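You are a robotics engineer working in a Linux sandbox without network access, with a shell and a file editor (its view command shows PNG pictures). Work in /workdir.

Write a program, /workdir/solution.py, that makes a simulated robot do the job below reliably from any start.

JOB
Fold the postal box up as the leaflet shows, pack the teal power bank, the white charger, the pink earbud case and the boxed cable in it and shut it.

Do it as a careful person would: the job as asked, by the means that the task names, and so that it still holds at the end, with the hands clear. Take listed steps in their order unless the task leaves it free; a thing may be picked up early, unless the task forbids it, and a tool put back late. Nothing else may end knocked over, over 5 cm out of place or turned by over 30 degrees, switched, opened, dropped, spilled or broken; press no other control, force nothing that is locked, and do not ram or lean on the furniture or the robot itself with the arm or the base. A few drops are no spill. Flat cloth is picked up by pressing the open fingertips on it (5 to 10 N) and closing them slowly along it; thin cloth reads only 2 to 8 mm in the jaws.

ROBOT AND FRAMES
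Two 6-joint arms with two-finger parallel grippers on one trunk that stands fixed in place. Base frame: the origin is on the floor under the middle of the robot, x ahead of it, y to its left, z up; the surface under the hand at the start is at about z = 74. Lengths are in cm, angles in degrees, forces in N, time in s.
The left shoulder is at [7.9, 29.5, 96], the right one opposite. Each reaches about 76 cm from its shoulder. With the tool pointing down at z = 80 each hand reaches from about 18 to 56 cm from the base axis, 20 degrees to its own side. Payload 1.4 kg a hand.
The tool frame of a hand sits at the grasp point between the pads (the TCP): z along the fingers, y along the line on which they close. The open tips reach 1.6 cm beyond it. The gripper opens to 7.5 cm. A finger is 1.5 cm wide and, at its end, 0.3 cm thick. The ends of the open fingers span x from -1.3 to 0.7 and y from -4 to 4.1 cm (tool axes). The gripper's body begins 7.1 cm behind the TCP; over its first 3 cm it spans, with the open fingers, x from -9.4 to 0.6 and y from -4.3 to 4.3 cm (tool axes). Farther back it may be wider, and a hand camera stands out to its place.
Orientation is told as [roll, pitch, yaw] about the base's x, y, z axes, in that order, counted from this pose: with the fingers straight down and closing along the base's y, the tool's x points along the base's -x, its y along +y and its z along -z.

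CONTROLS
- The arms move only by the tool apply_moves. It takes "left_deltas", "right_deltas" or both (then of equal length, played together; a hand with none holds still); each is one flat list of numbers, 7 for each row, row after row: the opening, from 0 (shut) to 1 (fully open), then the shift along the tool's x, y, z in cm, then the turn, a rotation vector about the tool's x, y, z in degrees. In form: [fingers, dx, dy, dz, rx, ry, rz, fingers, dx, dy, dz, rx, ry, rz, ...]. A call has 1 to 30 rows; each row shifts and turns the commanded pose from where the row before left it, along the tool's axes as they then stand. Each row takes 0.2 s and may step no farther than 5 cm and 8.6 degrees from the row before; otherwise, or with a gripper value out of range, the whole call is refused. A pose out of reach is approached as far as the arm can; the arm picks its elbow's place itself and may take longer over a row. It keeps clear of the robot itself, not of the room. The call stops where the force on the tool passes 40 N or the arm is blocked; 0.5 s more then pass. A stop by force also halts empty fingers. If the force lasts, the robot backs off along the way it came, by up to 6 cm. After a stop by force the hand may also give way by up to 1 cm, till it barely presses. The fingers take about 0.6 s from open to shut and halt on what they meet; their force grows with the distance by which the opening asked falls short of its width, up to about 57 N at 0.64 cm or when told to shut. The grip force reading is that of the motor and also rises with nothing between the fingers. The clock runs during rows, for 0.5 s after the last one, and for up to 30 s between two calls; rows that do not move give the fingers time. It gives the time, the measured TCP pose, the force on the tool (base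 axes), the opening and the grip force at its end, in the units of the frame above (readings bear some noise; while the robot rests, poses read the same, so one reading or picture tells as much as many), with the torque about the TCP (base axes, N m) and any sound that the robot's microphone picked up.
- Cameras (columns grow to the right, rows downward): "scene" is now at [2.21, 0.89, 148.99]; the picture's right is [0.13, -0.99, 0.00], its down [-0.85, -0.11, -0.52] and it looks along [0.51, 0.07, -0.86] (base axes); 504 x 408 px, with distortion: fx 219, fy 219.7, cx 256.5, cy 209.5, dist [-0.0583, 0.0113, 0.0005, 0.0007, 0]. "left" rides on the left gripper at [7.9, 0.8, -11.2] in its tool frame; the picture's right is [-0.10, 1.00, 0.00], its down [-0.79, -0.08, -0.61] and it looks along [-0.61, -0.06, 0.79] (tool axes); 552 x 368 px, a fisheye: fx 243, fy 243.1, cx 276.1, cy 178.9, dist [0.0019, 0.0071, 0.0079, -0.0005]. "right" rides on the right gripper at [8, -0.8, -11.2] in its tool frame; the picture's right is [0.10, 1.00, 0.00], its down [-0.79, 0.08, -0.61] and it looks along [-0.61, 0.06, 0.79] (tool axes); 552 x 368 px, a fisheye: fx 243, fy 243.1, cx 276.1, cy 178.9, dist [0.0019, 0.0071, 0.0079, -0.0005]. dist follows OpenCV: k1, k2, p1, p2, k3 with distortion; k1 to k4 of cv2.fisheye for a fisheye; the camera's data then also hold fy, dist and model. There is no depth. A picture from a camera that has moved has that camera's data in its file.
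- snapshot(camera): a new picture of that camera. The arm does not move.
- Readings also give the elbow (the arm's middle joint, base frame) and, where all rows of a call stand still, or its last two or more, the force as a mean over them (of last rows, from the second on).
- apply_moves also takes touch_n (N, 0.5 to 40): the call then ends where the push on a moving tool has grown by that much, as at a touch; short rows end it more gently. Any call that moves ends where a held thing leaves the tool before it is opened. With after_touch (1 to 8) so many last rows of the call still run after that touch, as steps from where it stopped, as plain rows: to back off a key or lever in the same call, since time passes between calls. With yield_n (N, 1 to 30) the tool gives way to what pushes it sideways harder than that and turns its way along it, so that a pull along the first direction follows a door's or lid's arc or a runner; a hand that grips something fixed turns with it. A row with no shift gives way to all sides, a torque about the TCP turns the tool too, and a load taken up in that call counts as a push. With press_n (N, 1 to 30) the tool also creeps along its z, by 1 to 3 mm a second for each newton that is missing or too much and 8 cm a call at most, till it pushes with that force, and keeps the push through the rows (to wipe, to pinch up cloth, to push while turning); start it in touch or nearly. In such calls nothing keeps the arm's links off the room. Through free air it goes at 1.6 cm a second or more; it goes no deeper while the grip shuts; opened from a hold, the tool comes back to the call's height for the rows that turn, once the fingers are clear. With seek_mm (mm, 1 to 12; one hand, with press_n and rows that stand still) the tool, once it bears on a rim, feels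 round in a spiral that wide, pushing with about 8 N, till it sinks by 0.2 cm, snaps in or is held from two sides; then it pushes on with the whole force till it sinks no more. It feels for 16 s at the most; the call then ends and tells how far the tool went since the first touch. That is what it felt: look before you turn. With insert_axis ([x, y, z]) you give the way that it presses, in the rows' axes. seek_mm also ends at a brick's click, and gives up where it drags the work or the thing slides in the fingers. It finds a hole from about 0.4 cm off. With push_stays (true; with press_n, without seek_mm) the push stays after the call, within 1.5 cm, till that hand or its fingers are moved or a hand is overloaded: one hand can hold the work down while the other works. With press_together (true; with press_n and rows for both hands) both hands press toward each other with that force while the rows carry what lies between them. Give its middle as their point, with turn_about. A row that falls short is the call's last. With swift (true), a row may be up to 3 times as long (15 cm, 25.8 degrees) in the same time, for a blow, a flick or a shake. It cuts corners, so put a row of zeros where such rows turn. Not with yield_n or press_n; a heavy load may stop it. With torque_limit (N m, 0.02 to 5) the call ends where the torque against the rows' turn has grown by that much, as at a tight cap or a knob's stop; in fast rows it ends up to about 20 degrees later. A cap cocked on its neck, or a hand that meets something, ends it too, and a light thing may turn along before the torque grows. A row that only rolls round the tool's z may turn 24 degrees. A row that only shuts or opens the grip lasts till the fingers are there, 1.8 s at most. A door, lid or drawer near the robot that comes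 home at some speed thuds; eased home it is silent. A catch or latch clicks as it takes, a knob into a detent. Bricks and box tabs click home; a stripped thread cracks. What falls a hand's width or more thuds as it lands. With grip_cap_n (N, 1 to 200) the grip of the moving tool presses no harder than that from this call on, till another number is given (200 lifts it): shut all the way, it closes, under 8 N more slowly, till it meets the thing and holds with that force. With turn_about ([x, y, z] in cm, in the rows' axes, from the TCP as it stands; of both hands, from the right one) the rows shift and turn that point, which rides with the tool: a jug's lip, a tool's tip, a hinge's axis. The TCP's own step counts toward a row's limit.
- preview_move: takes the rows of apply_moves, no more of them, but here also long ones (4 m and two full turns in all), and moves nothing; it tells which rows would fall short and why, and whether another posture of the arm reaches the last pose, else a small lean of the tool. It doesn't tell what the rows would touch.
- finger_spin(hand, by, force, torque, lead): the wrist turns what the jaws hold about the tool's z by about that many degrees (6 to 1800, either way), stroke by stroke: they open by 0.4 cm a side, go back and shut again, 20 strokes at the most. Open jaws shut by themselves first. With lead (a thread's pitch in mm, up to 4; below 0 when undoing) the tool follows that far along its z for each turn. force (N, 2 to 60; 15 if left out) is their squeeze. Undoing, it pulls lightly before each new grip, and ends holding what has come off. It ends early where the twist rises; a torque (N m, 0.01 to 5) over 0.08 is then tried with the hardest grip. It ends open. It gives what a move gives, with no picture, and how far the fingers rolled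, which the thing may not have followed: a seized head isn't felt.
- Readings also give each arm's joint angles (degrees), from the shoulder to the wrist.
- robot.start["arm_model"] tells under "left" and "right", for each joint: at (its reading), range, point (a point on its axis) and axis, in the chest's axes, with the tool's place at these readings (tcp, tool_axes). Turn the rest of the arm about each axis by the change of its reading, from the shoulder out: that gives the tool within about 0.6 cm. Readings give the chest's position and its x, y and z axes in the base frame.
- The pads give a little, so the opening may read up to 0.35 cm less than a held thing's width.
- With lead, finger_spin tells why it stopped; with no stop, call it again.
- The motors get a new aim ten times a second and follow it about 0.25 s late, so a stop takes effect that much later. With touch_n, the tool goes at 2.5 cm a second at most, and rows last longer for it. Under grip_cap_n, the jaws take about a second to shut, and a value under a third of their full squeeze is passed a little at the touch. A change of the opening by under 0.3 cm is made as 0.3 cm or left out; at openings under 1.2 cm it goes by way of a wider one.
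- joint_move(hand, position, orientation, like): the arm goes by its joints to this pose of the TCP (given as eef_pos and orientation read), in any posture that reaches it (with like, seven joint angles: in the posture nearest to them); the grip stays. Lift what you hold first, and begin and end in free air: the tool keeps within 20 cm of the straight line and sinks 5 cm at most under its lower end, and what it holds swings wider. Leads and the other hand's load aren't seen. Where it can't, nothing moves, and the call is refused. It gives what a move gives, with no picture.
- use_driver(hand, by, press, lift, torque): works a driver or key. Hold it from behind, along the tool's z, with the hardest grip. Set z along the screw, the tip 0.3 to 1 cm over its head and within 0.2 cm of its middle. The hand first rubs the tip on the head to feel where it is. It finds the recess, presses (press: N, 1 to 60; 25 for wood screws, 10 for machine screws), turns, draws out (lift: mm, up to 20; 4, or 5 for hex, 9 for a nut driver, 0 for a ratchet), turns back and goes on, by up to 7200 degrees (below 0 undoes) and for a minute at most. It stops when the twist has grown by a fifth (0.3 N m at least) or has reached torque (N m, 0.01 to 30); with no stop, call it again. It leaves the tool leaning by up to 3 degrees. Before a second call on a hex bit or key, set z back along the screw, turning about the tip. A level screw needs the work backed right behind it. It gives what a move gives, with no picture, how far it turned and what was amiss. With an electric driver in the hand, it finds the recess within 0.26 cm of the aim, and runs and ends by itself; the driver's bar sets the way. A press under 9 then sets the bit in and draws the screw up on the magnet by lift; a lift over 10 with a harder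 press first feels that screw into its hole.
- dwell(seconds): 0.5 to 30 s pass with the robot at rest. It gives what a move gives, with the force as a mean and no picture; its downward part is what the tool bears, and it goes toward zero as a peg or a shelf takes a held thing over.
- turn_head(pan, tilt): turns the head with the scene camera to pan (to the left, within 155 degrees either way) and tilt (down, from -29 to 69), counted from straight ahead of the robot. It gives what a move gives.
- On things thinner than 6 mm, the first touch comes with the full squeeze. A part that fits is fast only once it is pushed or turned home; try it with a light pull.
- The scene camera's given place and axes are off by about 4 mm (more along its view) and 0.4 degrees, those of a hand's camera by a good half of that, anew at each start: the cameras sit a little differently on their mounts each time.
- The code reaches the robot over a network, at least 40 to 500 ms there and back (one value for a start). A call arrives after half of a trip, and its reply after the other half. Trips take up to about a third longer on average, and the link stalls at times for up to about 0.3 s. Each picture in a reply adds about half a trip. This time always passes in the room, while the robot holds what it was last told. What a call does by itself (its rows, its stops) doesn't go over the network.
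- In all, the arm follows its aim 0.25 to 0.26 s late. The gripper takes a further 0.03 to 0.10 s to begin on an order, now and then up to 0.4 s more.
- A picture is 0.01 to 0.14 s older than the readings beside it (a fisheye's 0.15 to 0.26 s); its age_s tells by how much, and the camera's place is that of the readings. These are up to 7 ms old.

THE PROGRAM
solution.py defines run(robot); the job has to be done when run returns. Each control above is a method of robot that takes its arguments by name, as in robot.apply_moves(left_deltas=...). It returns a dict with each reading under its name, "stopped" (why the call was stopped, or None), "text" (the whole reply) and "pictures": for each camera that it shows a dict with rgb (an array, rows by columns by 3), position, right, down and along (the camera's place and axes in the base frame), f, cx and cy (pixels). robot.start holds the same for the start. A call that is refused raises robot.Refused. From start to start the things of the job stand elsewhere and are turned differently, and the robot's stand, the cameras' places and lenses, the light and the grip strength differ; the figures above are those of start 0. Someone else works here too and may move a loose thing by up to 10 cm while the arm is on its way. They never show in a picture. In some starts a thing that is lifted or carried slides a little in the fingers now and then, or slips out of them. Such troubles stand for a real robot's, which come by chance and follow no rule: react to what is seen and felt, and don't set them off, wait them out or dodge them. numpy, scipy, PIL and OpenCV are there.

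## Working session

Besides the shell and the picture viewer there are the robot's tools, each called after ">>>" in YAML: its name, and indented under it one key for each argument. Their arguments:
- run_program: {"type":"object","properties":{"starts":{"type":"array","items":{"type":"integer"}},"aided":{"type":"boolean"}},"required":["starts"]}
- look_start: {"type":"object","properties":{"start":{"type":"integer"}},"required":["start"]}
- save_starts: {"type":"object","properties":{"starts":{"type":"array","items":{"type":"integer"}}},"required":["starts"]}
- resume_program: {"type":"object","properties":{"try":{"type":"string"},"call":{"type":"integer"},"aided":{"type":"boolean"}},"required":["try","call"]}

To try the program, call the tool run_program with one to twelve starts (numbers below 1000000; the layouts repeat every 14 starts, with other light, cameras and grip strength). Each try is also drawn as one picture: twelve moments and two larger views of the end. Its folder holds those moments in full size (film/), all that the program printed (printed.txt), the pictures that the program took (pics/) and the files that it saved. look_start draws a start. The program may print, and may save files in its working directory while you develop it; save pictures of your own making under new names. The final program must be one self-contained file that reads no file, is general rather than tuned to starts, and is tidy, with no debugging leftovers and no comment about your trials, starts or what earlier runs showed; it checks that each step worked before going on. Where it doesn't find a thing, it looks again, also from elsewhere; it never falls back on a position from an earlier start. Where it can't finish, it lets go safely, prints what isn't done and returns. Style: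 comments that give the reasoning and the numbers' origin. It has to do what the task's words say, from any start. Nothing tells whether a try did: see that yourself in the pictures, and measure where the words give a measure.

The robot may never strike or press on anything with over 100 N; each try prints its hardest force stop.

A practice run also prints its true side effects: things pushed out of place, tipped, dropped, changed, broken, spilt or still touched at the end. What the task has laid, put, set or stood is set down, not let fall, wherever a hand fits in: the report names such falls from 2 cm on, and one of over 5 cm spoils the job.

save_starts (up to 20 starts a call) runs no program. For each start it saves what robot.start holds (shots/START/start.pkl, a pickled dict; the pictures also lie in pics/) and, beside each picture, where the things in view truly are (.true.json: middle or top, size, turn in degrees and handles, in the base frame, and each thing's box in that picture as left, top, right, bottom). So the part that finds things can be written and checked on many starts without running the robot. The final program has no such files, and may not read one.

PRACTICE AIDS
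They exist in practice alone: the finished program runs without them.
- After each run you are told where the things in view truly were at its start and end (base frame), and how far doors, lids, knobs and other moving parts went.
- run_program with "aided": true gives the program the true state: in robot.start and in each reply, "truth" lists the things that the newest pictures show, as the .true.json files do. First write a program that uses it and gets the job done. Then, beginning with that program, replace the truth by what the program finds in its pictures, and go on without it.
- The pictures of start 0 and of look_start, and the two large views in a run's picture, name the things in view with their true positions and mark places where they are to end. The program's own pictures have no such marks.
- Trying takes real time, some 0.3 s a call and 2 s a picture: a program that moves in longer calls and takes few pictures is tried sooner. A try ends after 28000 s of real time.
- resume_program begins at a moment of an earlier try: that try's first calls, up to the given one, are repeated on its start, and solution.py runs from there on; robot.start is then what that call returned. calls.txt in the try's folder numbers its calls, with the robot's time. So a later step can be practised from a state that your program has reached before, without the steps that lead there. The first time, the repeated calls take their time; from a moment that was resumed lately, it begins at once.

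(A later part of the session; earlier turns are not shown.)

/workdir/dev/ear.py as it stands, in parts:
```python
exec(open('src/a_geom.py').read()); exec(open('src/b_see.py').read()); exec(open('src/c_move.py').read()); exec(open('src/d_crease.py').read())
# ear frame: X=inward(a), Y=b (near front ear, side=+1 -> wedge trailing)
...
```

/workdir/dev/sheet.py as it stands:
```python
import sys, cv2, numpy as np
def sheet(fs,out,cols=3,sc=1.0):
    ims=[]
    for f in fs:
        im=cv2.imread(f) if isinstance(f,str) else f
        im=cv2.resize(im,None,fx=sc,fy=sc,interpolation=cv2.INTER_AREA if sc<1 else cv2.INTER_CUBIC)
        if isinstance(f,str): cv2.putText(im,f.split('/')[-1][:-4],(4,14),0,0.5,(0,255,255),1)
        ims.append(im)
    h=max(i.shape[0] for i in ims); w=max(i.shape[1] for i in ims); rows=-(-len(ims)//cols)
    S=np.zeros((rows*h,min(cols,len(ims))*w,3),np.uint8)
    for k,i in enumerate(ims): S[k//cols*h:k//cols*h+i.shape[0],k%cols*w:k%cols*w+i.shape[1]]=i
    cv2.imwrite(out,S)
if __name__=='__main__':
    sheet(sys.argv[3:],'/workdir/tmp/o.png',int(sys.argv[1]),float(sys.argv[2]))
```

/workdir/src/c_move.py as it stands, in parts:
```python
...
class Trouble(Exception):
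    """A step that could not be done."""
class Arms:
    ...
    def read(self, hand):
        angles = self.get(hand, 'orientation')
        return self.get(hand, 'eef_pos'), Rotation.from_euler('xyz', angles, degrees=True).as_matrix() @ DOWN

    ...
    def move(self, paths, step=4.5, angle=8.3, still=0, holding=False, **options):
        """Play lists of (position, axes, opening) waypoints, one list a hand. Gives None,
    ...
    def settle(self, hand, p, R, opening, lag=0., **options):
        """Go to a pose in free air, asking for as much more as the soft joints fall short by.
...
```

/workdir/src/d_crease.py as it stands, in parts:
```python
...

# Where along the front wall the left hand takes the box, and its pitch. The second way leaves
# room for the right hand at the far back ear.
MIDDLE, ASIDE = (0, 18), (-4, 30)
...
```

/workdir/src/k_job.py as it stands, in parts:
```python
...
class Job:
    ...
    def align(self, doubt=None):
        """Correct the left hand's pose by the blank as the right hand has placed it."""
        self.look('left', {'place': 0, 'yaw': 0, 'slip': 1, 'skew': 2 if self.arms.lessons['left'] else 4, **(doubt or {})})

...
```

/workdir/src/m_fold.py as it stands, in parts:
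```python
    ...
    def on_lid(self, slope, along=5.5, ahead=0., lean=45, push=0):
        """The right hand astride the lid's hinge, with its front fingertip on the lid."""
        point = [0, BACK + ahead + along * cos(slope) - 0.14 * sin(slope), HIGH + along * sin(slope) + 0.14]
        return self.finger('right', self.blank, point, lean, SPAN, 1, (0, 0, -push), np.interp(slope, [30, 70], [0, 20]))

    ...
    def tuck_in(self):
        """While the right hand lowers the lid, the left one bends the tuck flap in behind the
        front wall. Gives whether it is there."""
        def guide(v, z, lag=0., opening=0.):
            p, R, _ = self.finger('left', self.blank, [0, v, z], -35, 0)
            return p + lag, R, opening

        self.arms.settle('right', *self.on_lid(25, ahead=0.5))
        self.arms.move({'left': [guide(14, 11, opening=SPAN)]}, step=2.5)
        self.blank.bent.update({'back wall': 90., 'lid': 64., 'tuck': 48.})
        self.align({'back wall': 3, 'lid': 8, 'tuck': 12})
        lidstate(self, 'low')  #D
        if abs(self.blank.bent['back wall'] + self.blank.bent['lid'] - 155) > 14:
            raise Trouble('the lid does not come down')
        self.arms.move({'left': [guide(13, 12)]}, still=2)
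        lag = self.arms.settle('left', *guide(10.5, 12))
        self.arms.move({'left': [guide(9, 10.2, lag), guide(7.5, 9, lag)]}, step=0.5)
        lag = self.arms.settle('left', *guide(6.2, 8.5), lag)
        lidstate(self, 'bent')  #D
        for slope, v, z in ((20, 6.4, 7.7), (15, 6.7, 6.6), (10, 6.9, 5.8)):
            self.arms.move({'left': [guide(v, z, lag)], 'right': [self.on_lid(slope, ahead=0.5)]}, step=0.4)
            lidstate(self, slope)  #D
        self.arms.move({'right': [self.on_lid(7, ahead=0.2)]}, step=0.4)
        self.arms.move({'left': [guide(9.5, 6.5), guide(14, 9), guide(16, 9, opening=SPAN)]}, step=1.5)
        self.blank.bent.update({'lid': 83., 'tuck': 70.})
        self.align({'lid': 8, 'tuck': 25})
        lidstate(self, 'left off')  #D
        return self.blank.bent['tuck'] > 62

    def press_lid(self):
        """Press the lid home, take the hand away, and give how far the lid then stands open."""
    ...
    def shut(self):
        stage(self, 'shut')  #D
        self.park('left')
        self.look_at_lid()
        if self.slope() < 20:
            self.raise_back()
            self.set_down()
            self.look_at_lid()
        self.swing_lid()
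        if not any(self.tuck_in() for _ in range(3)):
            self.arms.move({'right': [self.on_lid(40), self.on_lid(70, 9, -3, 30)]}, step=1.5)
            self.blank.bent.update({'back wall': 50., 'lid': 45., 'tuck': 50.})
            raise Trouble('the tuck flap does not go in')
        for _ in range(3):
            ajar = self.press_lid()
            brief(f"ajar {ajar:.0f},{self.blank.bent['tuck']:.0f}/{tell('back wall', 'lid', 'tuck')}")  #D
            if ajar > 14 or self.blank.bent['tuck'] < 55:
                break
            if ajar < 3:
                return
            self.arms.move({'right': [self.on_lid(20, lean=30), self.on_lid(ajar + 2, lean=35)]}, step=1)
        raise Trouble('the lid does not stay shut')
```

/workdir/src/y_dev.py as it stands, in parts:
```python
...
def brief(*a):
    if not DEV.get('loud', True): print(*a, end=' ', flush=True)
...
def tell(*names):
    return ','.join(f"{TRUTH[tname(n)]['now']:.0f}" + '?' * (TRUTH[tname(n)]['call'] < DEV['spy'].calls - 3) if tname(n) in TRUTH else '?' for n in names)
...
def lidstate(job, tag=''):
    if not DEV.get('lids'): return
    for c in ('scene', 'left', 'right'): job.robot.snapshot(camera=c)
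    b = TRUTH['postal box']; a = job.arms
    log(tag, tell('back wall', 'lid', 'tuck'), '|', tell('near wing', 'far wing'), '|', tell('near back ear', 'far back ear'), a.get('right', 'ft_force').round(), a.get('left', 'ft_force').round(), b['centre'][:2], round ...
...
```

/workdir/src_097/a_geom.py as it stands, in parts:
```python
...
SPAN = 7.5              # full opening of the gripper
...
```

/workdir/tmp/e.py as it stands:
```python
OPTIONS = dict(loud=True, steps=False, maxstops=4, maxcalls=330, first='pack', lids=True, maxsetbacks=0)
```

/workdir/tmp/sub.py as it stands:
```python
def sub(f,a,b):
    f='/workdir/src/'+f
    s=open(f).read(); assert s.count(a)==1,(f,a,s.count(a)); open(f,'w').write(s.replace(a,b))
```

>>> resume_program:
  try: "095_start9"
  call: 793
  aided: true

```text
start 9: the program ran to its end; ended at 1107 s after 219 calls; force stops 0; side effects: none; picture: runs/100_start9/film.png
truly, at the start (base frame, cm): postal box middle [44.7, -12.9, 74.1], turned 174.0 degrees; teal power bank middle [60.9, 16.0, 75.7], turned 163.0 degrees; postal box inside top [44.7, -13.1, 74.3], turned 174.0 degrees; white charger middle [53.3, 18.3, 75.7], turned 163.0 degrees; pink earbud case middle [46.2, 20.6, 75.7], turned 163.0 degrees; boxed cable middle [38.6, 23.0, 75.6], turned 163.0 degrees; postal box right side middle [33.2, -11.7, 74.1], turned to 0.0 degrees (shut 90.0, open 0.0); postal box right front ear middle [34.4, -0.5, 74.1], turned to -0.0 degrees (shut 90.0, open 0.0); work tray middle [49.8, 19.9, 74.3], turned 163.0 degrees; postal box right back ear middle [32.1, -22.7, 74.1], turned to 0.0 degrees (shut 90.0, open 0.0); postal box front wall middle [45.9, -1.9, 74.1], turned to -0.0 degrees (shut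 90.0, open 0.0); postal box wall top middle [46.2, 0.8, 74.1], turned to -0.0 degrees (shut 90.0, open 0.0); postal box inner wall middle [46.5, 3.5, 74.1], turned to 0.0 degrees (shut 90.0, open 0.0); postal box back wall middle [43.6, -23.9, 74.1], turned to -0.0 degrees (shut 90.0, open 0.0); postal box right lid wing middle [31.9, -33.6, 74.1], turned to 0.0 degrees (shut 90.0, open 0.0); postal box left side middle [56.2, -14.1, 74.1], turned to 0.0 degrees (shut 90.0, open 0.0)
truly, at the end (base frame, cm): postal box middle [38.7, -4.8, 74.1], turned 180.0 degrees; teal power bank middle [41.8, -8.3, 75.3], turned 90.0 degrees; postal box inside top [38.7, -4.9, 74.3], turned 180.0 degrees; white charger middle [33.7, -8.8, 75.3], turned 179.0 degrees; pink earbud case middle [35.3, -1.1, 75.3], turned -90.0 degrees; boxed cable middle [42.6, -1.7, 75.2], turned 90.0 degrees; postal box lid middle [38.7, -14.5, 85.9], turned to 51.0 degrees (shut 90.0, open 0.0); postal box wall top middle [38.8, 3.6, 79.0], turned to 83.1 degrees (shut 90.0, open 0.0); postal box right lid wing middle [30.0, -12.6, 85.8], turned to 89.3 degrees (shut 90.0, open 0.0); postal box back wall middle [38.7, -14.9, 76.1], turned to 52.1 degrees (shut 90.0, open 0.0); postal box left lid wing middle [47.4, -12.7, 85.8], turned to 88.7 degrees (shut 90.0, open 0.0); postal box front wall middle [38.8, 3.9, 76.6], turned to 89.4 degrees (shut 90.0, open 0.0); postal box inner wall middle [38.8, 3.2, 76.7], turned to 96.0 degrees (shut 90.0, open 0.0); postal box lid flap middle [38.7, -10.9, 94.6], turned to 52.7 degrees (shut 90.0, open 0.0); postal box right back ear middle [32.2, -13.1, 76.6], turned to 88.5 degrees (shut 90.0, open 0.0); postal box left back ear middle [45.1, -13.2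, 76.5], turned to 89.5 degrees (shut 90.0, open 0.0)
truly, parts that move: postal box right side turns from 90 (shut) to 0 (open) degrees: 0 at the start, 0 to 90 on the way, 89.8 at the end; postal box right front ear turns from 90 (shut) to 0 (open) degrees: -0 at the start, -0 to 89.6 on the way, 89.6 at the end; postal box right back ear turns from 90 (shut) to 0 (open) degrees: 0 at the start, 0 to 90.3 on the way, 88.5 at the end; postal box front wall turns from 90 (shut) to 0 (open) degrees: -0 at the start, -0 to 90.5 on the way, 89.4 at the end; postal box wall top turns from 90 (shut) to 0 (open) degrees: -0 at the start, -0 to 85.7 on the way, 83.1 at the end; postal box inner wall turns from 90 (shut) to 0 (open) degrees: 0 at the start, 0 to 97 on the way, 96 at the end; postal box back wall turns from 90 (shut) to 0 (open) degrees: -0 at the start, -0 to 90.6 on the way, 52.1 at the end; postal box right lid wing turns from 90 (shut) to 0 (open) degrees: 0 at the start, 0 to 89.4 on the way, 89.3 at the end
4.3] -1 [42.8, -2.9, 75.2] 180
   item teal  [0.76, 0.77] [59.6 18.  74.7] 75 [60.9, 16.0, 75.7] 253
   item teal  [0.7] [60.4 16.3 74.7] 75 [60.9, 16.0, 75.7] 253
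   item teal  [0.76] [60.3 16.2 74.7] 75 [60.9, 16.0, 75.7] 253
== stock call 919
  v28 l c922 0.92 at 38.8,-6.5,0 err[-0.1 -0.5  0. ] [ 1.8  3.3 -4.4] [-0.2  1.2 -0.5]
   item white [0.72] [33.9 -9.4 74.3] 90 [33.9, -9.9, 75.3] 269
   item pink  [0.83] [35.5 -2.6 74.3] 0 [35.5, -2.2, 75.3] 0
   item boxed [0.92] [43.  -3.2 74.3] -1 [42.8, -2.9, 75.2] 180
   item teal  [0.82] [50.5 20.4 74.7] 68 [51.4, 18.6, 75.7] 247
   item teal  [0.84] [51.8 19.1 74.7] 66 [51.4, 18.6, 75.7] 247
   item teal  [0.83] [51.8 19.  74.7] 66 [51.4, 18.6, 75.7] 247
  v33 l c939 0.78 at 38.8,-6.5,-0 err[-0.1 -0.5 -0. ] [ 2.8  3.3 -4.4] [-0.2  1.2 -0.7]
== stock call 946
  v34 l c949 0.91 at 38.7,-6.6,-0 err[-0.2 -0.6 -0.2] [ 1.9  3.1 -4.4] [-0.2  1.2 -0.5]
   item teal  [0.88, 0.89] [ 42.1 -10.1  74.3] 1 [42.0, -9.4, 75.3] 180
   item white [0.69] [33.9 -9.5 74.3] 90 [33.9, -9.9, 75.3] 269
   item pink  [0.82] [35.4 -2.7 74.3] -1 [35.5, -2.2, 75.3] 0
   item boxed [0.92] [42.9 -3.4 74.3] 179 [42.8, -2.9, 75.2] 180
== shut call 949
  v36 r c953 0.83 at 39.0,-6.9,-0 err[ 0.1 -0.9 -0.1] [-0.7  2.1  0.7] [-0.  -0.4  0.7] back wall 35/32
  v37 l c956 0.82 at 39.0,-6.9,-0 err[ 0.1 -0.9 -0.1] [-0.7  0.1 -4.3] [ 0.1  0.1 -0.4]
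over 89,15,49 | 89,89 | 90?,91? [-0. -1.  1.] [-0. -0. -0.] [38.9, -6.0] 0
  v38 l c970 0.82 at 39.0,-6.9,-0 err[ 0.2 -2.1 -0.1] [-2.9 -0.5 -3.3] [ 0.2 -0.9 -0.6] lid 65/62 tuck 46/49
low 90,62,49 | 89,89? | 90,91? [1. 0. 4.] [ 0.  0. -0.] [38.8, -4.8] 0
bent 85,71,107 | 89,89? | 90,91? [-1. -4.  4.] [-1.  4.  1.] [38.8, -4.8] 0
20 88,70,115 | 89,89? | 90,91? [ 0. -4.  2.] [2. 3. 0.] [38.8, -4.8] 0
15 86,74,114 | 89,89? | 90,91? [-0. -2.  4.] [-0.  3.  1.] [38.8, -4.8] 0
10 88,76,113 | 89,89? | 90,91? [-1. -2.  6.] [-1.  2. -0.] [38.8, -4.8] 0
  v39 l c998 0.92 at 39.0,-6.9,-0 err[ 0.3 -2.1 -0.1] [-1.7  0.7 -4. ] [ 0.3 -1.2 -0.1] lid 80/79 tuck 63/66
left off 87,79,66 | 89,89? | 90?,91? [ 0. -1.  2.] [ 0.  0. -0.] [38.7, -4.8] 0
pressed 90,86,39 | 89,89? | 90?,91? [ 1. -1. 10.] [ 0. -0. -1.] [38.7, -4.8] 0
  v40 l c1008 0.76 at 38.6,-4.3,-1 err[-0.1  0.5 -0.6] [-0.5 -0.1 -4.2] [-0.2  1.1 -0. ] back wall 78/52 lid 14/51 tuck 117/53
off 52,51,53 | 89,89 | 88,90 [ 1. -0.  1.] [-1. -0.  1.] [38.7, -4.8] 0
Setback: the lid does not stay shut
SETBACK the lid does not stay shut 1011
END 1012 89,52,51,53,89,89
```

```bash
cd /workdir; python dev/sheet.py 2 1.3 runs/100_start9/v03[6-9].jpg runs/100_start9/v040.jpg; head -c 3500 runs/100_start9/detail.txt | grep -v NO
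```

```text
  v1 l c802 0.86 at 34.2,-8.6,-2 err[-0.   0.3  0.2] [-0.8  0.5 -4.5] [-0.2  1.1  0. ]
== stock call 810
  v2 l c813 0.92 at 38.9,-6.3,0 err[-0.1 -0.3  0.1] [ 1.8  3.4 -4.4] [-0.2  1.2 -0.3]
   item teal  [0.76, 0.75] [59.7 18.2 74.7] 75 [60.9, 16.0, 75.7] 253
   item white [0.64, -0.35, -0.18] [52.7 20.8 74.7] 74 [53.3, 18.3, 75.7] 253
   item pink  [0.8] [45.5 22.  74.7] 72 [46.2, 20.6, 75.7] 253
   item boxed [0.83] [37.7 24.3 74.7] 72 [38.6, 23.0, 75.6] 253
   item boxed [0.79] [39.  23.9 74.7] 71 [38.6, 23.0, 75.6] 253
   item boxed [0.81] [39.  23.8 74.7] 71 [38.6, 23.0, 75.6] 253
  v7 l c830 0.87 at 39.0,-6.4,-0 err[ 0.  -0.4 -0.1] [ 2.   3.5 -4.4] [-0.2  1.2 -0.5]
== stock call 837
  v8 l c840 0.91 at 39.0,-6.4,0 err[-0.  -0.4  0.1] [ 1.9  3.1 -4.5] [-0.2  1.2 -0.4]
   item boxed [0.92, 0.94] [43.1 -3.2 74.3] 1 [42.8, -2.9, 75.2] 180
   item teal  [0.76, 0.76] [59.6 18.1 74.7] 74 [60.9, 16.0, 75.7] 253
   item white [0.66, -0.34, -0.53] [52.6 20.8 74.7] 74 [53.3, 18.3, 75.7] 253
   item pink  [0.79] [45.5 22.1 74.7] 73 [46.2, 20.6, 75.7] 253
   item pink  [0.76] [40.4 24.1 74.7] -102 [40.9, 22.7, 75.7] 265
   item pink  [0.76] [40.4 24.4 74.7] 84 [40.9, 22.7, 75.7] 265
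   STOP travel<stow<pack stopped in row 5 (left hand): the held thing left the tool; the commanded pose is now the measured one
== stock call 858
  v13 l c863 0.91 at 38.9,-6.5,0 err[-0.1 -0.5  0.2] [ 1.8  3.3 -4.5] [-0.2  1.2 -0.4]
   item boxed [0.93] [43.  -3.2 74.3] -1 [42.8, -2.9, 75.2] 180
   item teal  [0.75, 0.74] [59.5 18.1 74.7] 75 [60.9, 16.0, 75.7] 253
   item white [0.65, -0.36, -0.14] [52.6 20.7 74.7] 75 [53.3, 18.3, 75.7] 253
   item pink  [0.79] [39.1 22.4 74.7] -92 [40.1, 21.1, 75.7] -89
   item pink  [0.77] [39.6 22.4 74.7] 92 [40.1, 21.1, 75.7] -89
  v17 l c877 0.90 at 38.9,-6.5,0 err[-0.1 -0.5  0.2] [ 2.8  3.3 -4.4] [-0.2  1.2 -0.5]
== stock call 882
  v18 l c885 0.90 at 38.8,-6.5,0 err[-0.1 -0.6  0. ] [ 1.8  3.2 -4.4] [-0.2  1.2 -0.4]
   item pink  [0.82] [35.4 -2.6 74.3] -1 [35.5, -2.2, 75.3] 0
   item boxed [0.95] [43.  -3.3 74.3] -2 [42.8, -2.9, 75.2] 180
   item teal  [0.75, 0.75] [59.5 18.2 74.7] 74 [60.9, 16.0, 75.7] 253
   item white [0.63, -0.37, -0.16] [52.6 20.8 74.7] 75 [53.3, 18.3, 75.7] 253
   item white [0.66] [53.  20.8 74.7] 73 [53.3, 18.3, 75.7] 253
  v22 l c898 0.80 at 38.1,-5.9,0 err[-0.8 -0.   0. ] [ 1.6  2.3 -4.5] [-0.2  1.1 -0.7]
== stock call 904
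  v23 l c907 0.92 at 38.9,-6.4,0 err[-0.  -0.4  0.1] [ 1.7  3.3 -4.5] [-0.2  1.2 -0.4]
   item white [0.66] [34.  -9.3 74.3] -89 [33.9, -9.9, 75.3] 269
   item pink  [0.82] [35.5 -2.5 74.3] -3 [35.5, -2.2, 75.3] 0
   item boxed [0.94] [43.1 -3.2 74.3] -1 [42.8, -2.9, 75.2] 180
   item teal  [0.76, 0.77] [59.6 18.  74.7] 75 [60.9, 16.0, 75.7] 253
   item teal  [0.7] [60.4 16.3 74.7] 75 [60.9, 16.0, 75.7] 253
   item teal  [0.76] [60.3 16.2 74.7] 75 [60.9, 16.0, 75.7] 253
== stock call 919
  v28 l c922 0.92 at 38.8,-6.5
```

View /workdir/tmp/o.png

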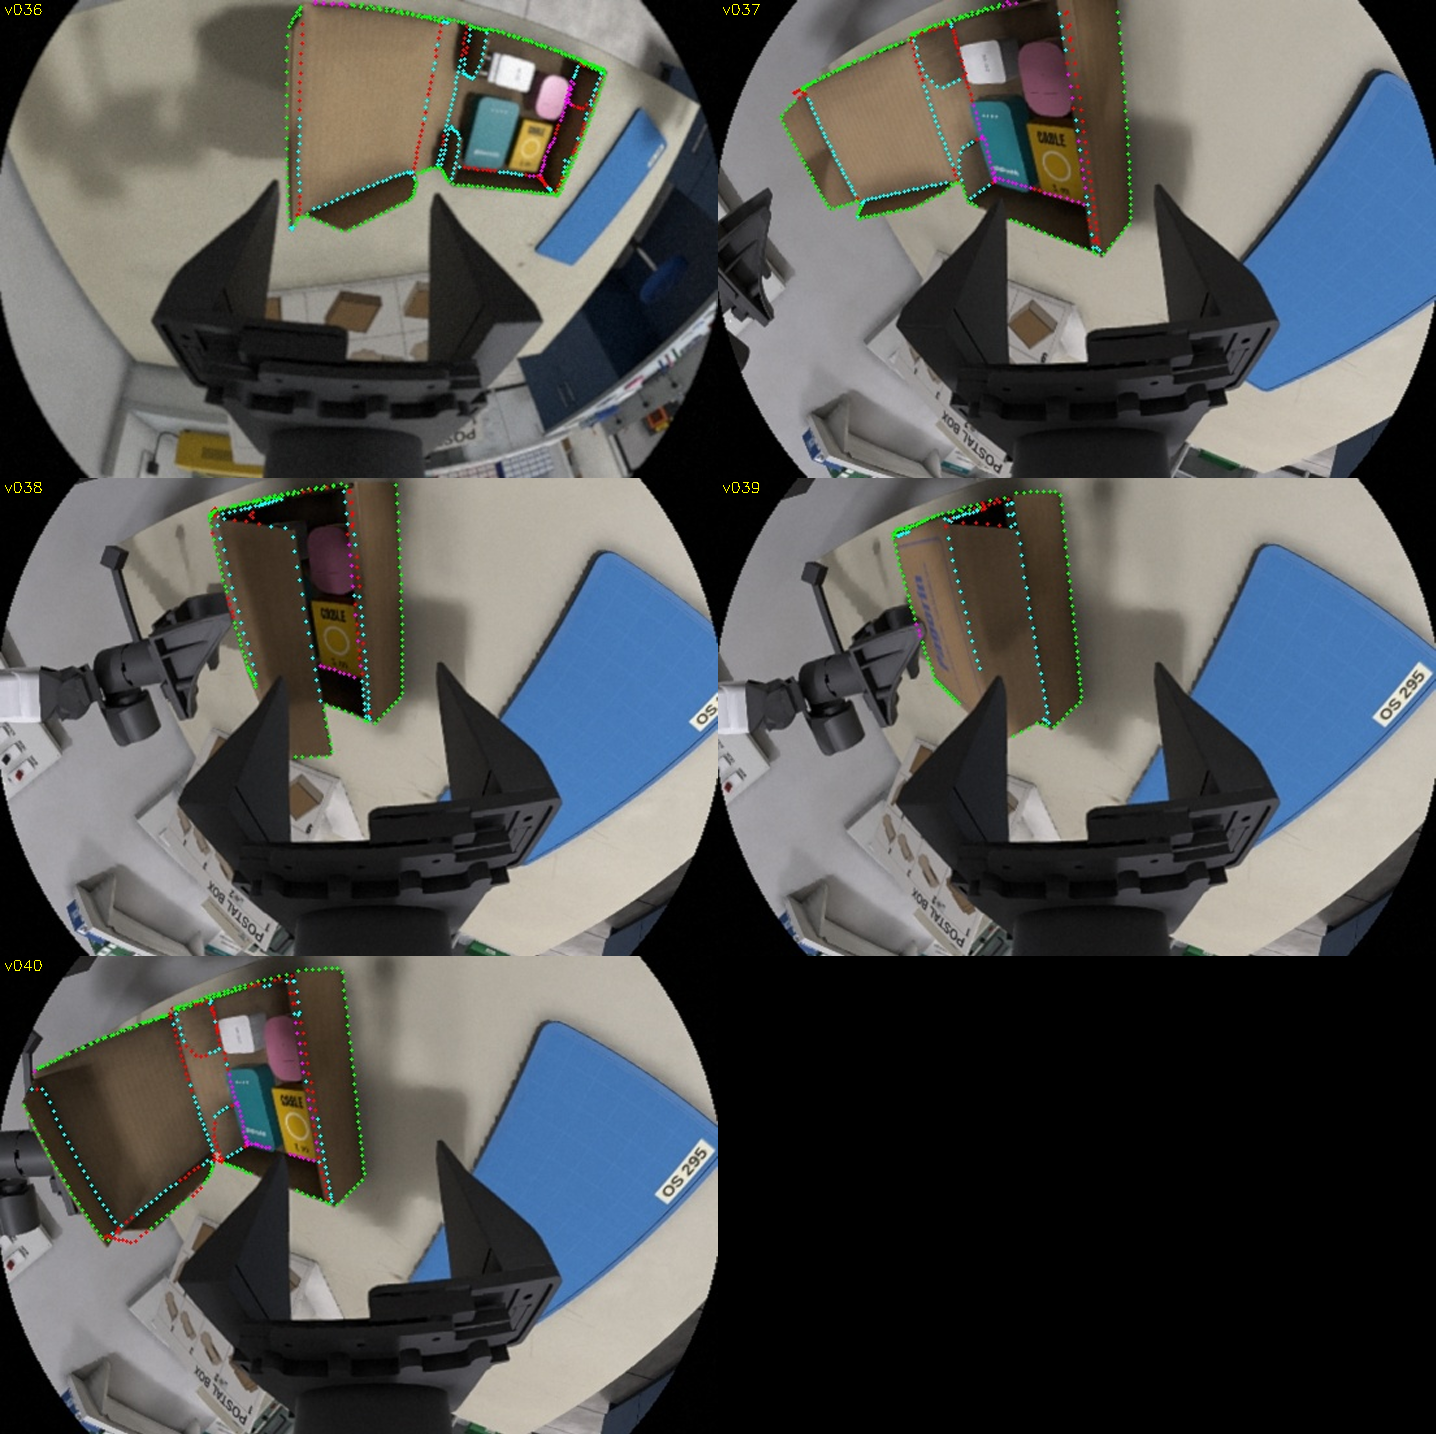

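```bash
cd /workdir; python - <<'E'
exec(open('tmp/sub.py').read())
sub('m_fold.py',"""        self.arms.settle('right', *self.on_lid(25, ahead=0.5))
""","""        sag = self.arms.settle('right', *self.on_lid(25, ahead=0.3))
""")
sub('m_fold.py',"""'lid': 64., 'tuck': 48.})
        self.align({'back wall': 3, 'lid': 8, 'tuck': 12})""","""'lid': 64., 'tuck': 55.})
        self.align({'back wall': 3, 'lid': 8, 'tuck': 14})""")
sub('m_fold.py',"""        for slope, v, z in ((20, 6.4, 7.7), (15, 6.7, 6.6), (10, 6.9, 5.8)):
            self.arms.move({'left': [guide(v, z, lag)], 'right': [self.on_lid(slope, ahead=0.5)]}, step=0.4)
            lidstate(self, slope)  #D
        self.arms.move({'right': [self.on_lid(7, ahead=0.2)]}, step=0.4)
        self.arms.move({'left': [guide(9.5, 6.5), guide(14, 9), guide(16, 9, opening=SPAN)]}, step=1.5)
        self.blank.bent.update({'lid': 83., 'tuck': 70.})
        self.align({'lid': 8, 'tuck': 25})
        lidstate(self, 'left off')  #D
        return self.blank.bent['tuck'] > 62
""","""        for slope, v, z in ((19, 6.4, 7.7), (13, 6.7, 6.6), (8, 6.9, 5.8)):
            p, R, opening = self.on_lid(slope, ahead=0.3, lean=min(45, 37 + slope / 2))
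            self.arms.move({'left': [guide(v, z, lag)], 'right': [(p + sag, R, opening)]}, step=0.4)
            lidstate(self, slope)  #D
        # the lid comes to rest on the left finger, and follows it down as it slides out
        self.arms.settle('right', *self.on_lid(1, lean=37), sag)
        lidstate(self, 'on finger')  #D
        self.arms.move({'left': [guide(7.7, 5.7, lag), guide(9.5, 6.2, lag)]}, step=0.4)
        self.arms.move({'left': [guide(14, 9), guide(16, 9, opening=SPAN)]}, step=2)
        self.blank.bent.update({'lid': 85., 'tuck': 80.})
        self.align({'lid': 8, 'tuck': 25})
        lidstate(self, 'left off')  #D
        # inside it stands at about 90 degrees; on the wall or outside, at 66 or less
        return self.blank.bent['tuck'] > 76
""")
sub('m_fold.py',"""        if not any(self.tuck_in() for _ in range(3)):
            self.arms.move({'right': [self.on_lid(40), self.on_lid(70, 9, -3, 30)]}, step=1.5)
            self.blank.bent.update({'back wall': 50., 'lid': 45., 'tuck': 50.})
            raise Trouble('the tuck flap does not go in')
        for _ in range(3):
            ajar = self.press_lid()
            brief(f"ajar {ajar:.0f},{self.blank.bent['tuck']:.0f}/{tell('back wall', 'lid', 'tuck')}")  #D
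            if ajar > 14 or self.blank.bent['tuck'] < 55:
                break
            if ajar < 3:
                return
""","""        if not any(self.tuck_in() for _ in range(3)):
            self.arms.move({'right': [self.on_lid(40), self.on_lid(70, 9, -3, 30)]}, step=1.5)
            self.blank.bent.update(SPRUNG)
            raise Trouble('the tuck flap does not go in')
        for _ in range(3):
            ajar = self.press_lid()
            brief(f"ajar {ajar:.0f},{self.blank.bent['tuck']:.0f}/{tell('back wall', 'lid', 'tuck')}")  #D
            if ajar > 14:
                self.blank.bent.update(SPRUNG)
                break
            if ajar < 3:
                return
""")
sub('d_crease.py',"""
# Where along the front wall""","""# and those to which the lid springs back if its tuck flap doesn't hold it
SPRUNG = {'back wall': 52., 'lid': 50., 'tuck': 58.}

# Where along the front wall""")
E
echo "OPTIONS = dict(loud=False, steps=False, maxstops=10, maxcalls=1500, lids=True, maxsetbacks=2)" > tmp/e.py; ./mk.sh tmp/e.py
```

```text
(no output)
```

>>> run_program:
  starts: [0,1,2,3,4,5,6,7,8,10,11,12]
  aided: true

```text
start 0: the program ran to its end; ended at 457 s after 392 calls; force stops 0; side effects: none; picture: runs/101_start0/film.png
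truly, at the start (base frame, cm): postal box middle [42.1, -12.9, 74.1], turned 176.0 degrees; teal power bank middle [62.7, 11.8, 75.7], turned 148.0 degrees; postal box inside top [42.0, -13.1, 74.3], turned 176.0 degrees; white charger middle [55.9, 16.0, 75.7], turned 148.0 degrees; pink earbud case middle [49.6, 20.0, 75.7], turned 148.0 degrees; boxed cable middle [42.8, 24.2, 75.6], turned 148.0 degrees; postal box right side middle [30.5, -12.1, 74.1], turned to 0.0 degrees (shut 90.0, open 0.0); postal box right front ear middle [31.3, -0.9, 74.1], turned to -0.0 degrees (shut 90.0, open 0.0); postal box front wall middle [42.8, -1.8, 74.1], turned to -0.0 degrees (shut 90.0, open 0.0); postal box wall top middle [43.0, 0.9, 74.1], turned to -0.0 degrees (shut 90.0, open 0.0); postal box inner wall middle [43.2, 3.6, 74.1], turned to 0.0 degrees (shut 90.0, open 0.0); postal box right back ear middle [29.8, -23.1, 74.1], turned to 0.0 degrees (shut 90.0, open 0.0); postal box back wall middle [41.3, -23.9, 74.1], turned to -0.0 degrees (shut 90.0, open 0.0); work tray middle [52.9, 18.4, 74.3], turned 148.0 degrees; postal box left side middle [53.6, -13.7, 74.1], turned to 0.0 degrees (shut 90.0, open 0.0); postal box left front ear middle [54.4, -2.5, 74.1], turned to -0.0 degrees (shut 90.0, open 0.0)
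truly, at the end (base frame, cm): postal box middle [38.1, -19.0, 74.2], turned -175.0 degrees; teal power bank middle [62.7, 11.8, 75.7], turned 148.0 degrees; postal box inside top [38.1, -19.2, 74.3], turned -175.0 degrees; white charger middle [55.9, 16.0, 75.7], turned 148.0 degrees; pink earbud case middle [49.6, 20.0, 75.7], turned 148.0 degrees; boxed cable middle [42.8, 24.2, 75.6], turned 148.0 degrees; postal box right side middle [28.5, -19.9, 76.5], turned to 77.1 degrees (shut 90.0, open 0.0); postal box back wall middle [39.1, -30.0, 74.2], turned to -0.2 degrees (shut 90.0, open 0.0); postal box right back ear middle [29.4, -30.9, 76.5], turned to -1.3 degrees (shut 90.0, open 0.0); postal box left side middle [47.9, -18.1, 76.5], turned to 72.4 degrees (shut 90.0, open 0.0); postal box left back ear middle [49.0, -29.1, 76.4], turned to -1.1 degrees (shut 90.0, open 0.0); postal box front wall middle [37.1, -8.0, 74.2], turned to 0.3 degrees (shut 90.0, open 0.0); postal box right front ear middle [27.4, -8.7, 76.5], turned to -1.3 degrees (shut 90.0, open 0.0); postal box wall top middle [36.9, -5.3, 74.2], turned to -0.0 degrees (shut 90.0, open 0.0); postal box lid middle [40.1, -40.6, 74.1], turned to 0.2 degrees (shut 90.0, open 0.0); postal box left front ear middle [47.0, -6.9, 76.4], turned to -1.0 degrees (shut 90.0, open 0.0)
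truly, parts that move: postal box right side turns from 90 (shut) to 0 (open) degrees: 0 at the start, 0 to 134.9 on the way, 77.1 at the end; postal box right front ear turns from 90 (shut) to 0 (open) degrees: -0 at the start, -1.3 to 0.3 on the way, -1.3 at the end; postal box front wall turns from 90 (shut) to 0 (open) degrees: -0 at the start, -0 to 0.4 on the way, 0.3 at the end; postal box wall top turns from 90 (shut) to 0 (open) degrees: -0 at the start, -0 to -0 on the way, -0 at the end; postal box inner wall turns from 90 (shut) to 0 (open) degrees: 0 at the start, 0 to 0 on the way, -0 at the end; postal box right back ear turns from 90 (shut) to 0 (open) degrees: 0 at the start, -1.3 to 0.4 on the way, -1.3 at the end; postal box back wall turns from 90 (shut) to 0 (open) degrees: -0 at the start, -0.3 to 0.2 on the way, -0.2 at the end; postal box left side turns from 90 (shut) to 0 (open) degrees: 0 at the start, 0 to 135.2 on the way, 72.4 at the end

[fs@7] 8/8 10/10 19/21 34/35 45/46 72/73 72/73 
[ns@209] 13/13 30/32 39/42 76/76 79/79 
[nfe@351] 
[bring@351] p Setback: the near front ear is out of reach

[nfe@374] 
[bring@374] Setback: the near front ear is out of reach

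[nfe@388] 
[bring@388] Setback: the near front ear is out of reach
END 392 0,-0,0,0?,0?,0?

start 1: the program crashed; ended at 6 s after 4 calls; force stops 0; side effects: none; picture: runs/101_start1/film.png
truly, at the start (base frame, cm): postal box middle [35.1, -6.6, 74.1], turned -164.0 degrees; teal power bank middle [55.1, 28.7, 75.7], turned -170.0 degrees; postal box inside top [35.2, -6.7, 74.3], turned -164.0 degrees; white charger middle [47.3, 27.3, 75.7], turned -170.0 degrees; pink earbud case middle [40.0, 26.1, 75.7], turned -170.0 degrees; boxed cable middle [32.1, 24.8, 75.6], turned -170.0 degrees; postal box right front ear middle [20.9, 1.1, 74.1], turned to -0.0 degrees (shut 90.0, open 0.0); postal box front wall middle [32.1, 4.1, 74.1], turned to -0.0 degrees (shut 90.0, open 0.0); postal box wall top middle [31.4, 6.7, 74.1], turned to -0.0 degrees (shut 90.0, open 0.0); postal box right side middle [24.0, -9.7, 74.1], turned to 0.0 degrees (shut 90.0, open 0.0); postal box inner wall middle [30.6, 9.3, 74.1], turned to 0.0 degrees (shut 90.0, open 0.0); postal box left front ear middle [43.2, 7.4, 74.1], turned to -0.0 degrees (shut 90.0, open 0.0); postal box left side middle [46.3, -3.4, 74.1], turned to 0.0 degrees (shut 90.0, open 0.0); postal box right back ear middle [27.0, -20.3, 74.1], turned to 0.0 degrees (shut 90.0, open 0.0); postal box back wall middle [38.1, -17.2, 74.1], turned to -0.0 degrees (shut 90.0, open 0.0); postal box left back ear middle [49.2, -14.0, 74.1], turned to 0.0 degrees (shut 90.0, open 0.0)
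truly, at the end (base frame, cm): postal box middle [35.1, -6.6, 74.1], turned -164.0 degrees; teal power bank middle [55.1, 28.7, 75.7], turned -170.0 degrees; postal box inside top [35.2, -6.7, 74.3], turned -164.0 degrees; white charger middle [47.3, 27.3, 75.7], turned -170.0 degrees; pink earbud case middle [40.0, 26.1, 75.7], turned -170.0 degrees; boxed cable middle [32.1, 24.8, 75.6], turned -170.0 degrees; postal box right lid wing middle [30.9, -30.5, 74.1], turned to 0.0 degrees (shut 90.0, open 0.0); postal box lid flap middle [43.8, -37.1, 74.1], turned to 0.0 degrees (shut 90.0, open 0.0); postal box right back ear middle [27.0, -20.3, 74.1], turned to 0.0 degrees (shut 90.0, open 0.0); postal box lid middle [41.0, -27.4, 74.1], turned to 0.0 degrees (shut 90.0, open 0.0); work tray middle [43.4, 27.1, 74.3], turned -170.0 degrees; postal box back wall middle [38.1, -17.2, 74.1], turned to -0.0 degrees (shut 90.0, open 0.0); postal box left lid wing middle [51.3, -24.8, 74.1], turned to 0.0 degrees (shut 90.0, open 0.0); postal box right side middle [24.0, -9.7, 74.1], turned to 0.0 degrees (shut 90.0, open 0.0); postal box inner wall middle [30.6, 9.3, 74.1], turned to 0.0 degrees (shut 90.0, open 0.0); postal box wall top middle [31.4, 6.7, 74.1], turned to -0.0 degrees (shut 90.0, open 0.0)
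truly, parts that move: postal box right front ear turns from 90 (shut) to 0 (open) degrees: -0 at the start, -0 to -0 on the way, -0 at the end; postal box front wall turns from 90 (shut) to 0 (open) degrees: -0 at the start, -0 to -0 on the way, -0 at the end; postal box wall top turns from 90 (shut) to 0 (open) degrees: -0 at the start, -0 to -0 on the way, -0 at the end; postal box right side turns from 90 (shut) to 0 (open) degrees: 0 at the start, 0 to 0 on the way, 0 at the end; postal box inner wall turns from 90 (shut) to 0 (open) degrees: 0 at the start, 0 to 0 on the way, 0 at the end; postal box left front ear turns from 90 (shut) to 0 (open) degrees: -0 at the start, -0 to -0 on the way, -0 at the end; postal box left side turns from 90 (shut) to 0 (open) degrees: 0 at the start, 0 to 0 on the way, 0 at the end; postal box right back ear turns from 90 (shut) to 0 (open) degrees: 0 at the start, 0 to 0 on the way, 0 at the end
Traceback (most recent call last):
  File "solution.py", line 1779, in run
    job.survey()  #U
    ~~~~~~~~~~^^
  File "solution.py", line 991, in survey
    seen('scene', view, fit, guess, {})  #D
    ~~~~^^^^^^^^^^^^^^^^^^^^^^^^^^^^^^^
  File "solution.py", line 1843, in seen
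    fresh = {n: TRUTH[tname(n)]['now'] for n in PANELS if tname(n) in TRUTH and TRUTH[tname(n)]['call'] >= now - 1}
                                                                                ^^^^^^^^^^^^^^^^^^^^^^^^^^^^^^^^^^
TypeError: '>=' not supported between instances of 'function' and 'int'

start 2: the program ran to its end; ended at 440 s after 378 calls; force stops 1, the hardest at 40 N; side effects: none; picture: runs/101_start2/film.png
truly, at the start (base frame, cm): postal box middle [35.9, -11.2, 74.1], turned -159.0 degrees; teal power bank middle [39.8, 27.6, 75.7], turned -26.0 degrees; postal box inside top [36.0, -11.4, 74.3], turned -159.0 degrees; white charger middle [47.0, 24.1, 75.7], turned -26.0 degrees; pink earbud case middle [53.6, 20.8, 75.7], turned -26.0 degrees; boxed cable middle [60.8, 17.3, 75.6], turned -26.0 degrees; postal box front wall middle [31.8, -0.9, 74.1], turned to -0.0 degrees (shut 90.0, open 0.0); postal box right front ear middle [21.0, -5.0, 74.1], turned to -0.0 degrees (shut 90.0, open 0.0); postal box wall top middle [30.8, 1.6, 74.1], turned to -0.0 degrees (shut 90.0, open 0.0); postal box inner wall middle [29.9, 4.1, 74.1], turned to 0.0 degrees (shut 90.0, open 0.0); postal box right side middle [25.1, -15.4, 74.1], turned to 0.0 degrees (shut 90.0, open 0.0); postal box left front ear middle [42.5, 3.5, 74.1], turned to -0.0 degrees (shut 90.0, open 0.0); postal box left side middle [46.7, -7.0, 74.1], turned to 0.0 degrees (shut 90.0, open 0.0); postal box right back ear middle [29.2, -25.7, 74.1], turned to 0.0 degrees (shut 90.0, open 0.0); postal box back wall middle [40.0, -21.5, 74.1], turned to -0.0 degrees (shut 90.0, open 0.0); postal box left back ear middle [50.7, -17.3, 74.1], turned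 to 0.0 degrees (shut 90.0, open 0.0)
truly, at the end (base frame, cm): postal box middle [38.1, -19.0, 74.1], turned -173.0 degrees; teal power bank middle [39.8, 27.6, 75.7], turned -26.0 degrees; postal box inside top [38.1, -19.1, 74.3], turned -173.0 degrees; white charger middle [47.0, 24.1, 75.7], turned -26.0 degrees; pink earbud case middle [53.6, 20.8, 75.7], turned -26.0 degrees; boxed cable middle [60.8, 17.3, 75.6], turned -26.0 degrees; postal box right side middle [28.4, -20.1, 76.5], turned to 77.5 degrees (shut 90.0, open 0.0); postal box right back ear middle [29.7, -31.0, 76.5], turned to -0.9 degrees (shut 90.0, open 0.0); postal box back wall middle [39.3, -30.0, 74.1], turned to -0.0 degrees (shut 90.0, open 0.0); postal box left side middle [47.7, -17.8, 76.5], turned to 76.0 degrees (shut 90.0, open 0.0); postal box left back ear middle [49.0, -28.8, 76.5], turned to -0.4 degrees (shut 90.0, open 0.0); postal box front wall middle [36.8, -8.0, 74.2], turned to 0.2 degrees (shut 90.0, open 0.0); postal box right front ear middle [27.1, -8.9, 76.5], turned to -0.9 degrees (shut 90.0, open 0.0); postal box lid middle [40.6, -40.4, 74.1], turned to 0.0 degrees (shut 90.0, open 0.0); postal box wall top middle [36.4, -5.2, 74.2], turned to -0.1 degrees (shut 90.0, open 0.0); postal box left front ear middle [46.4, -6.6, 76.5], turned to -0.4 degrees (shut 90.0, open 0.0)
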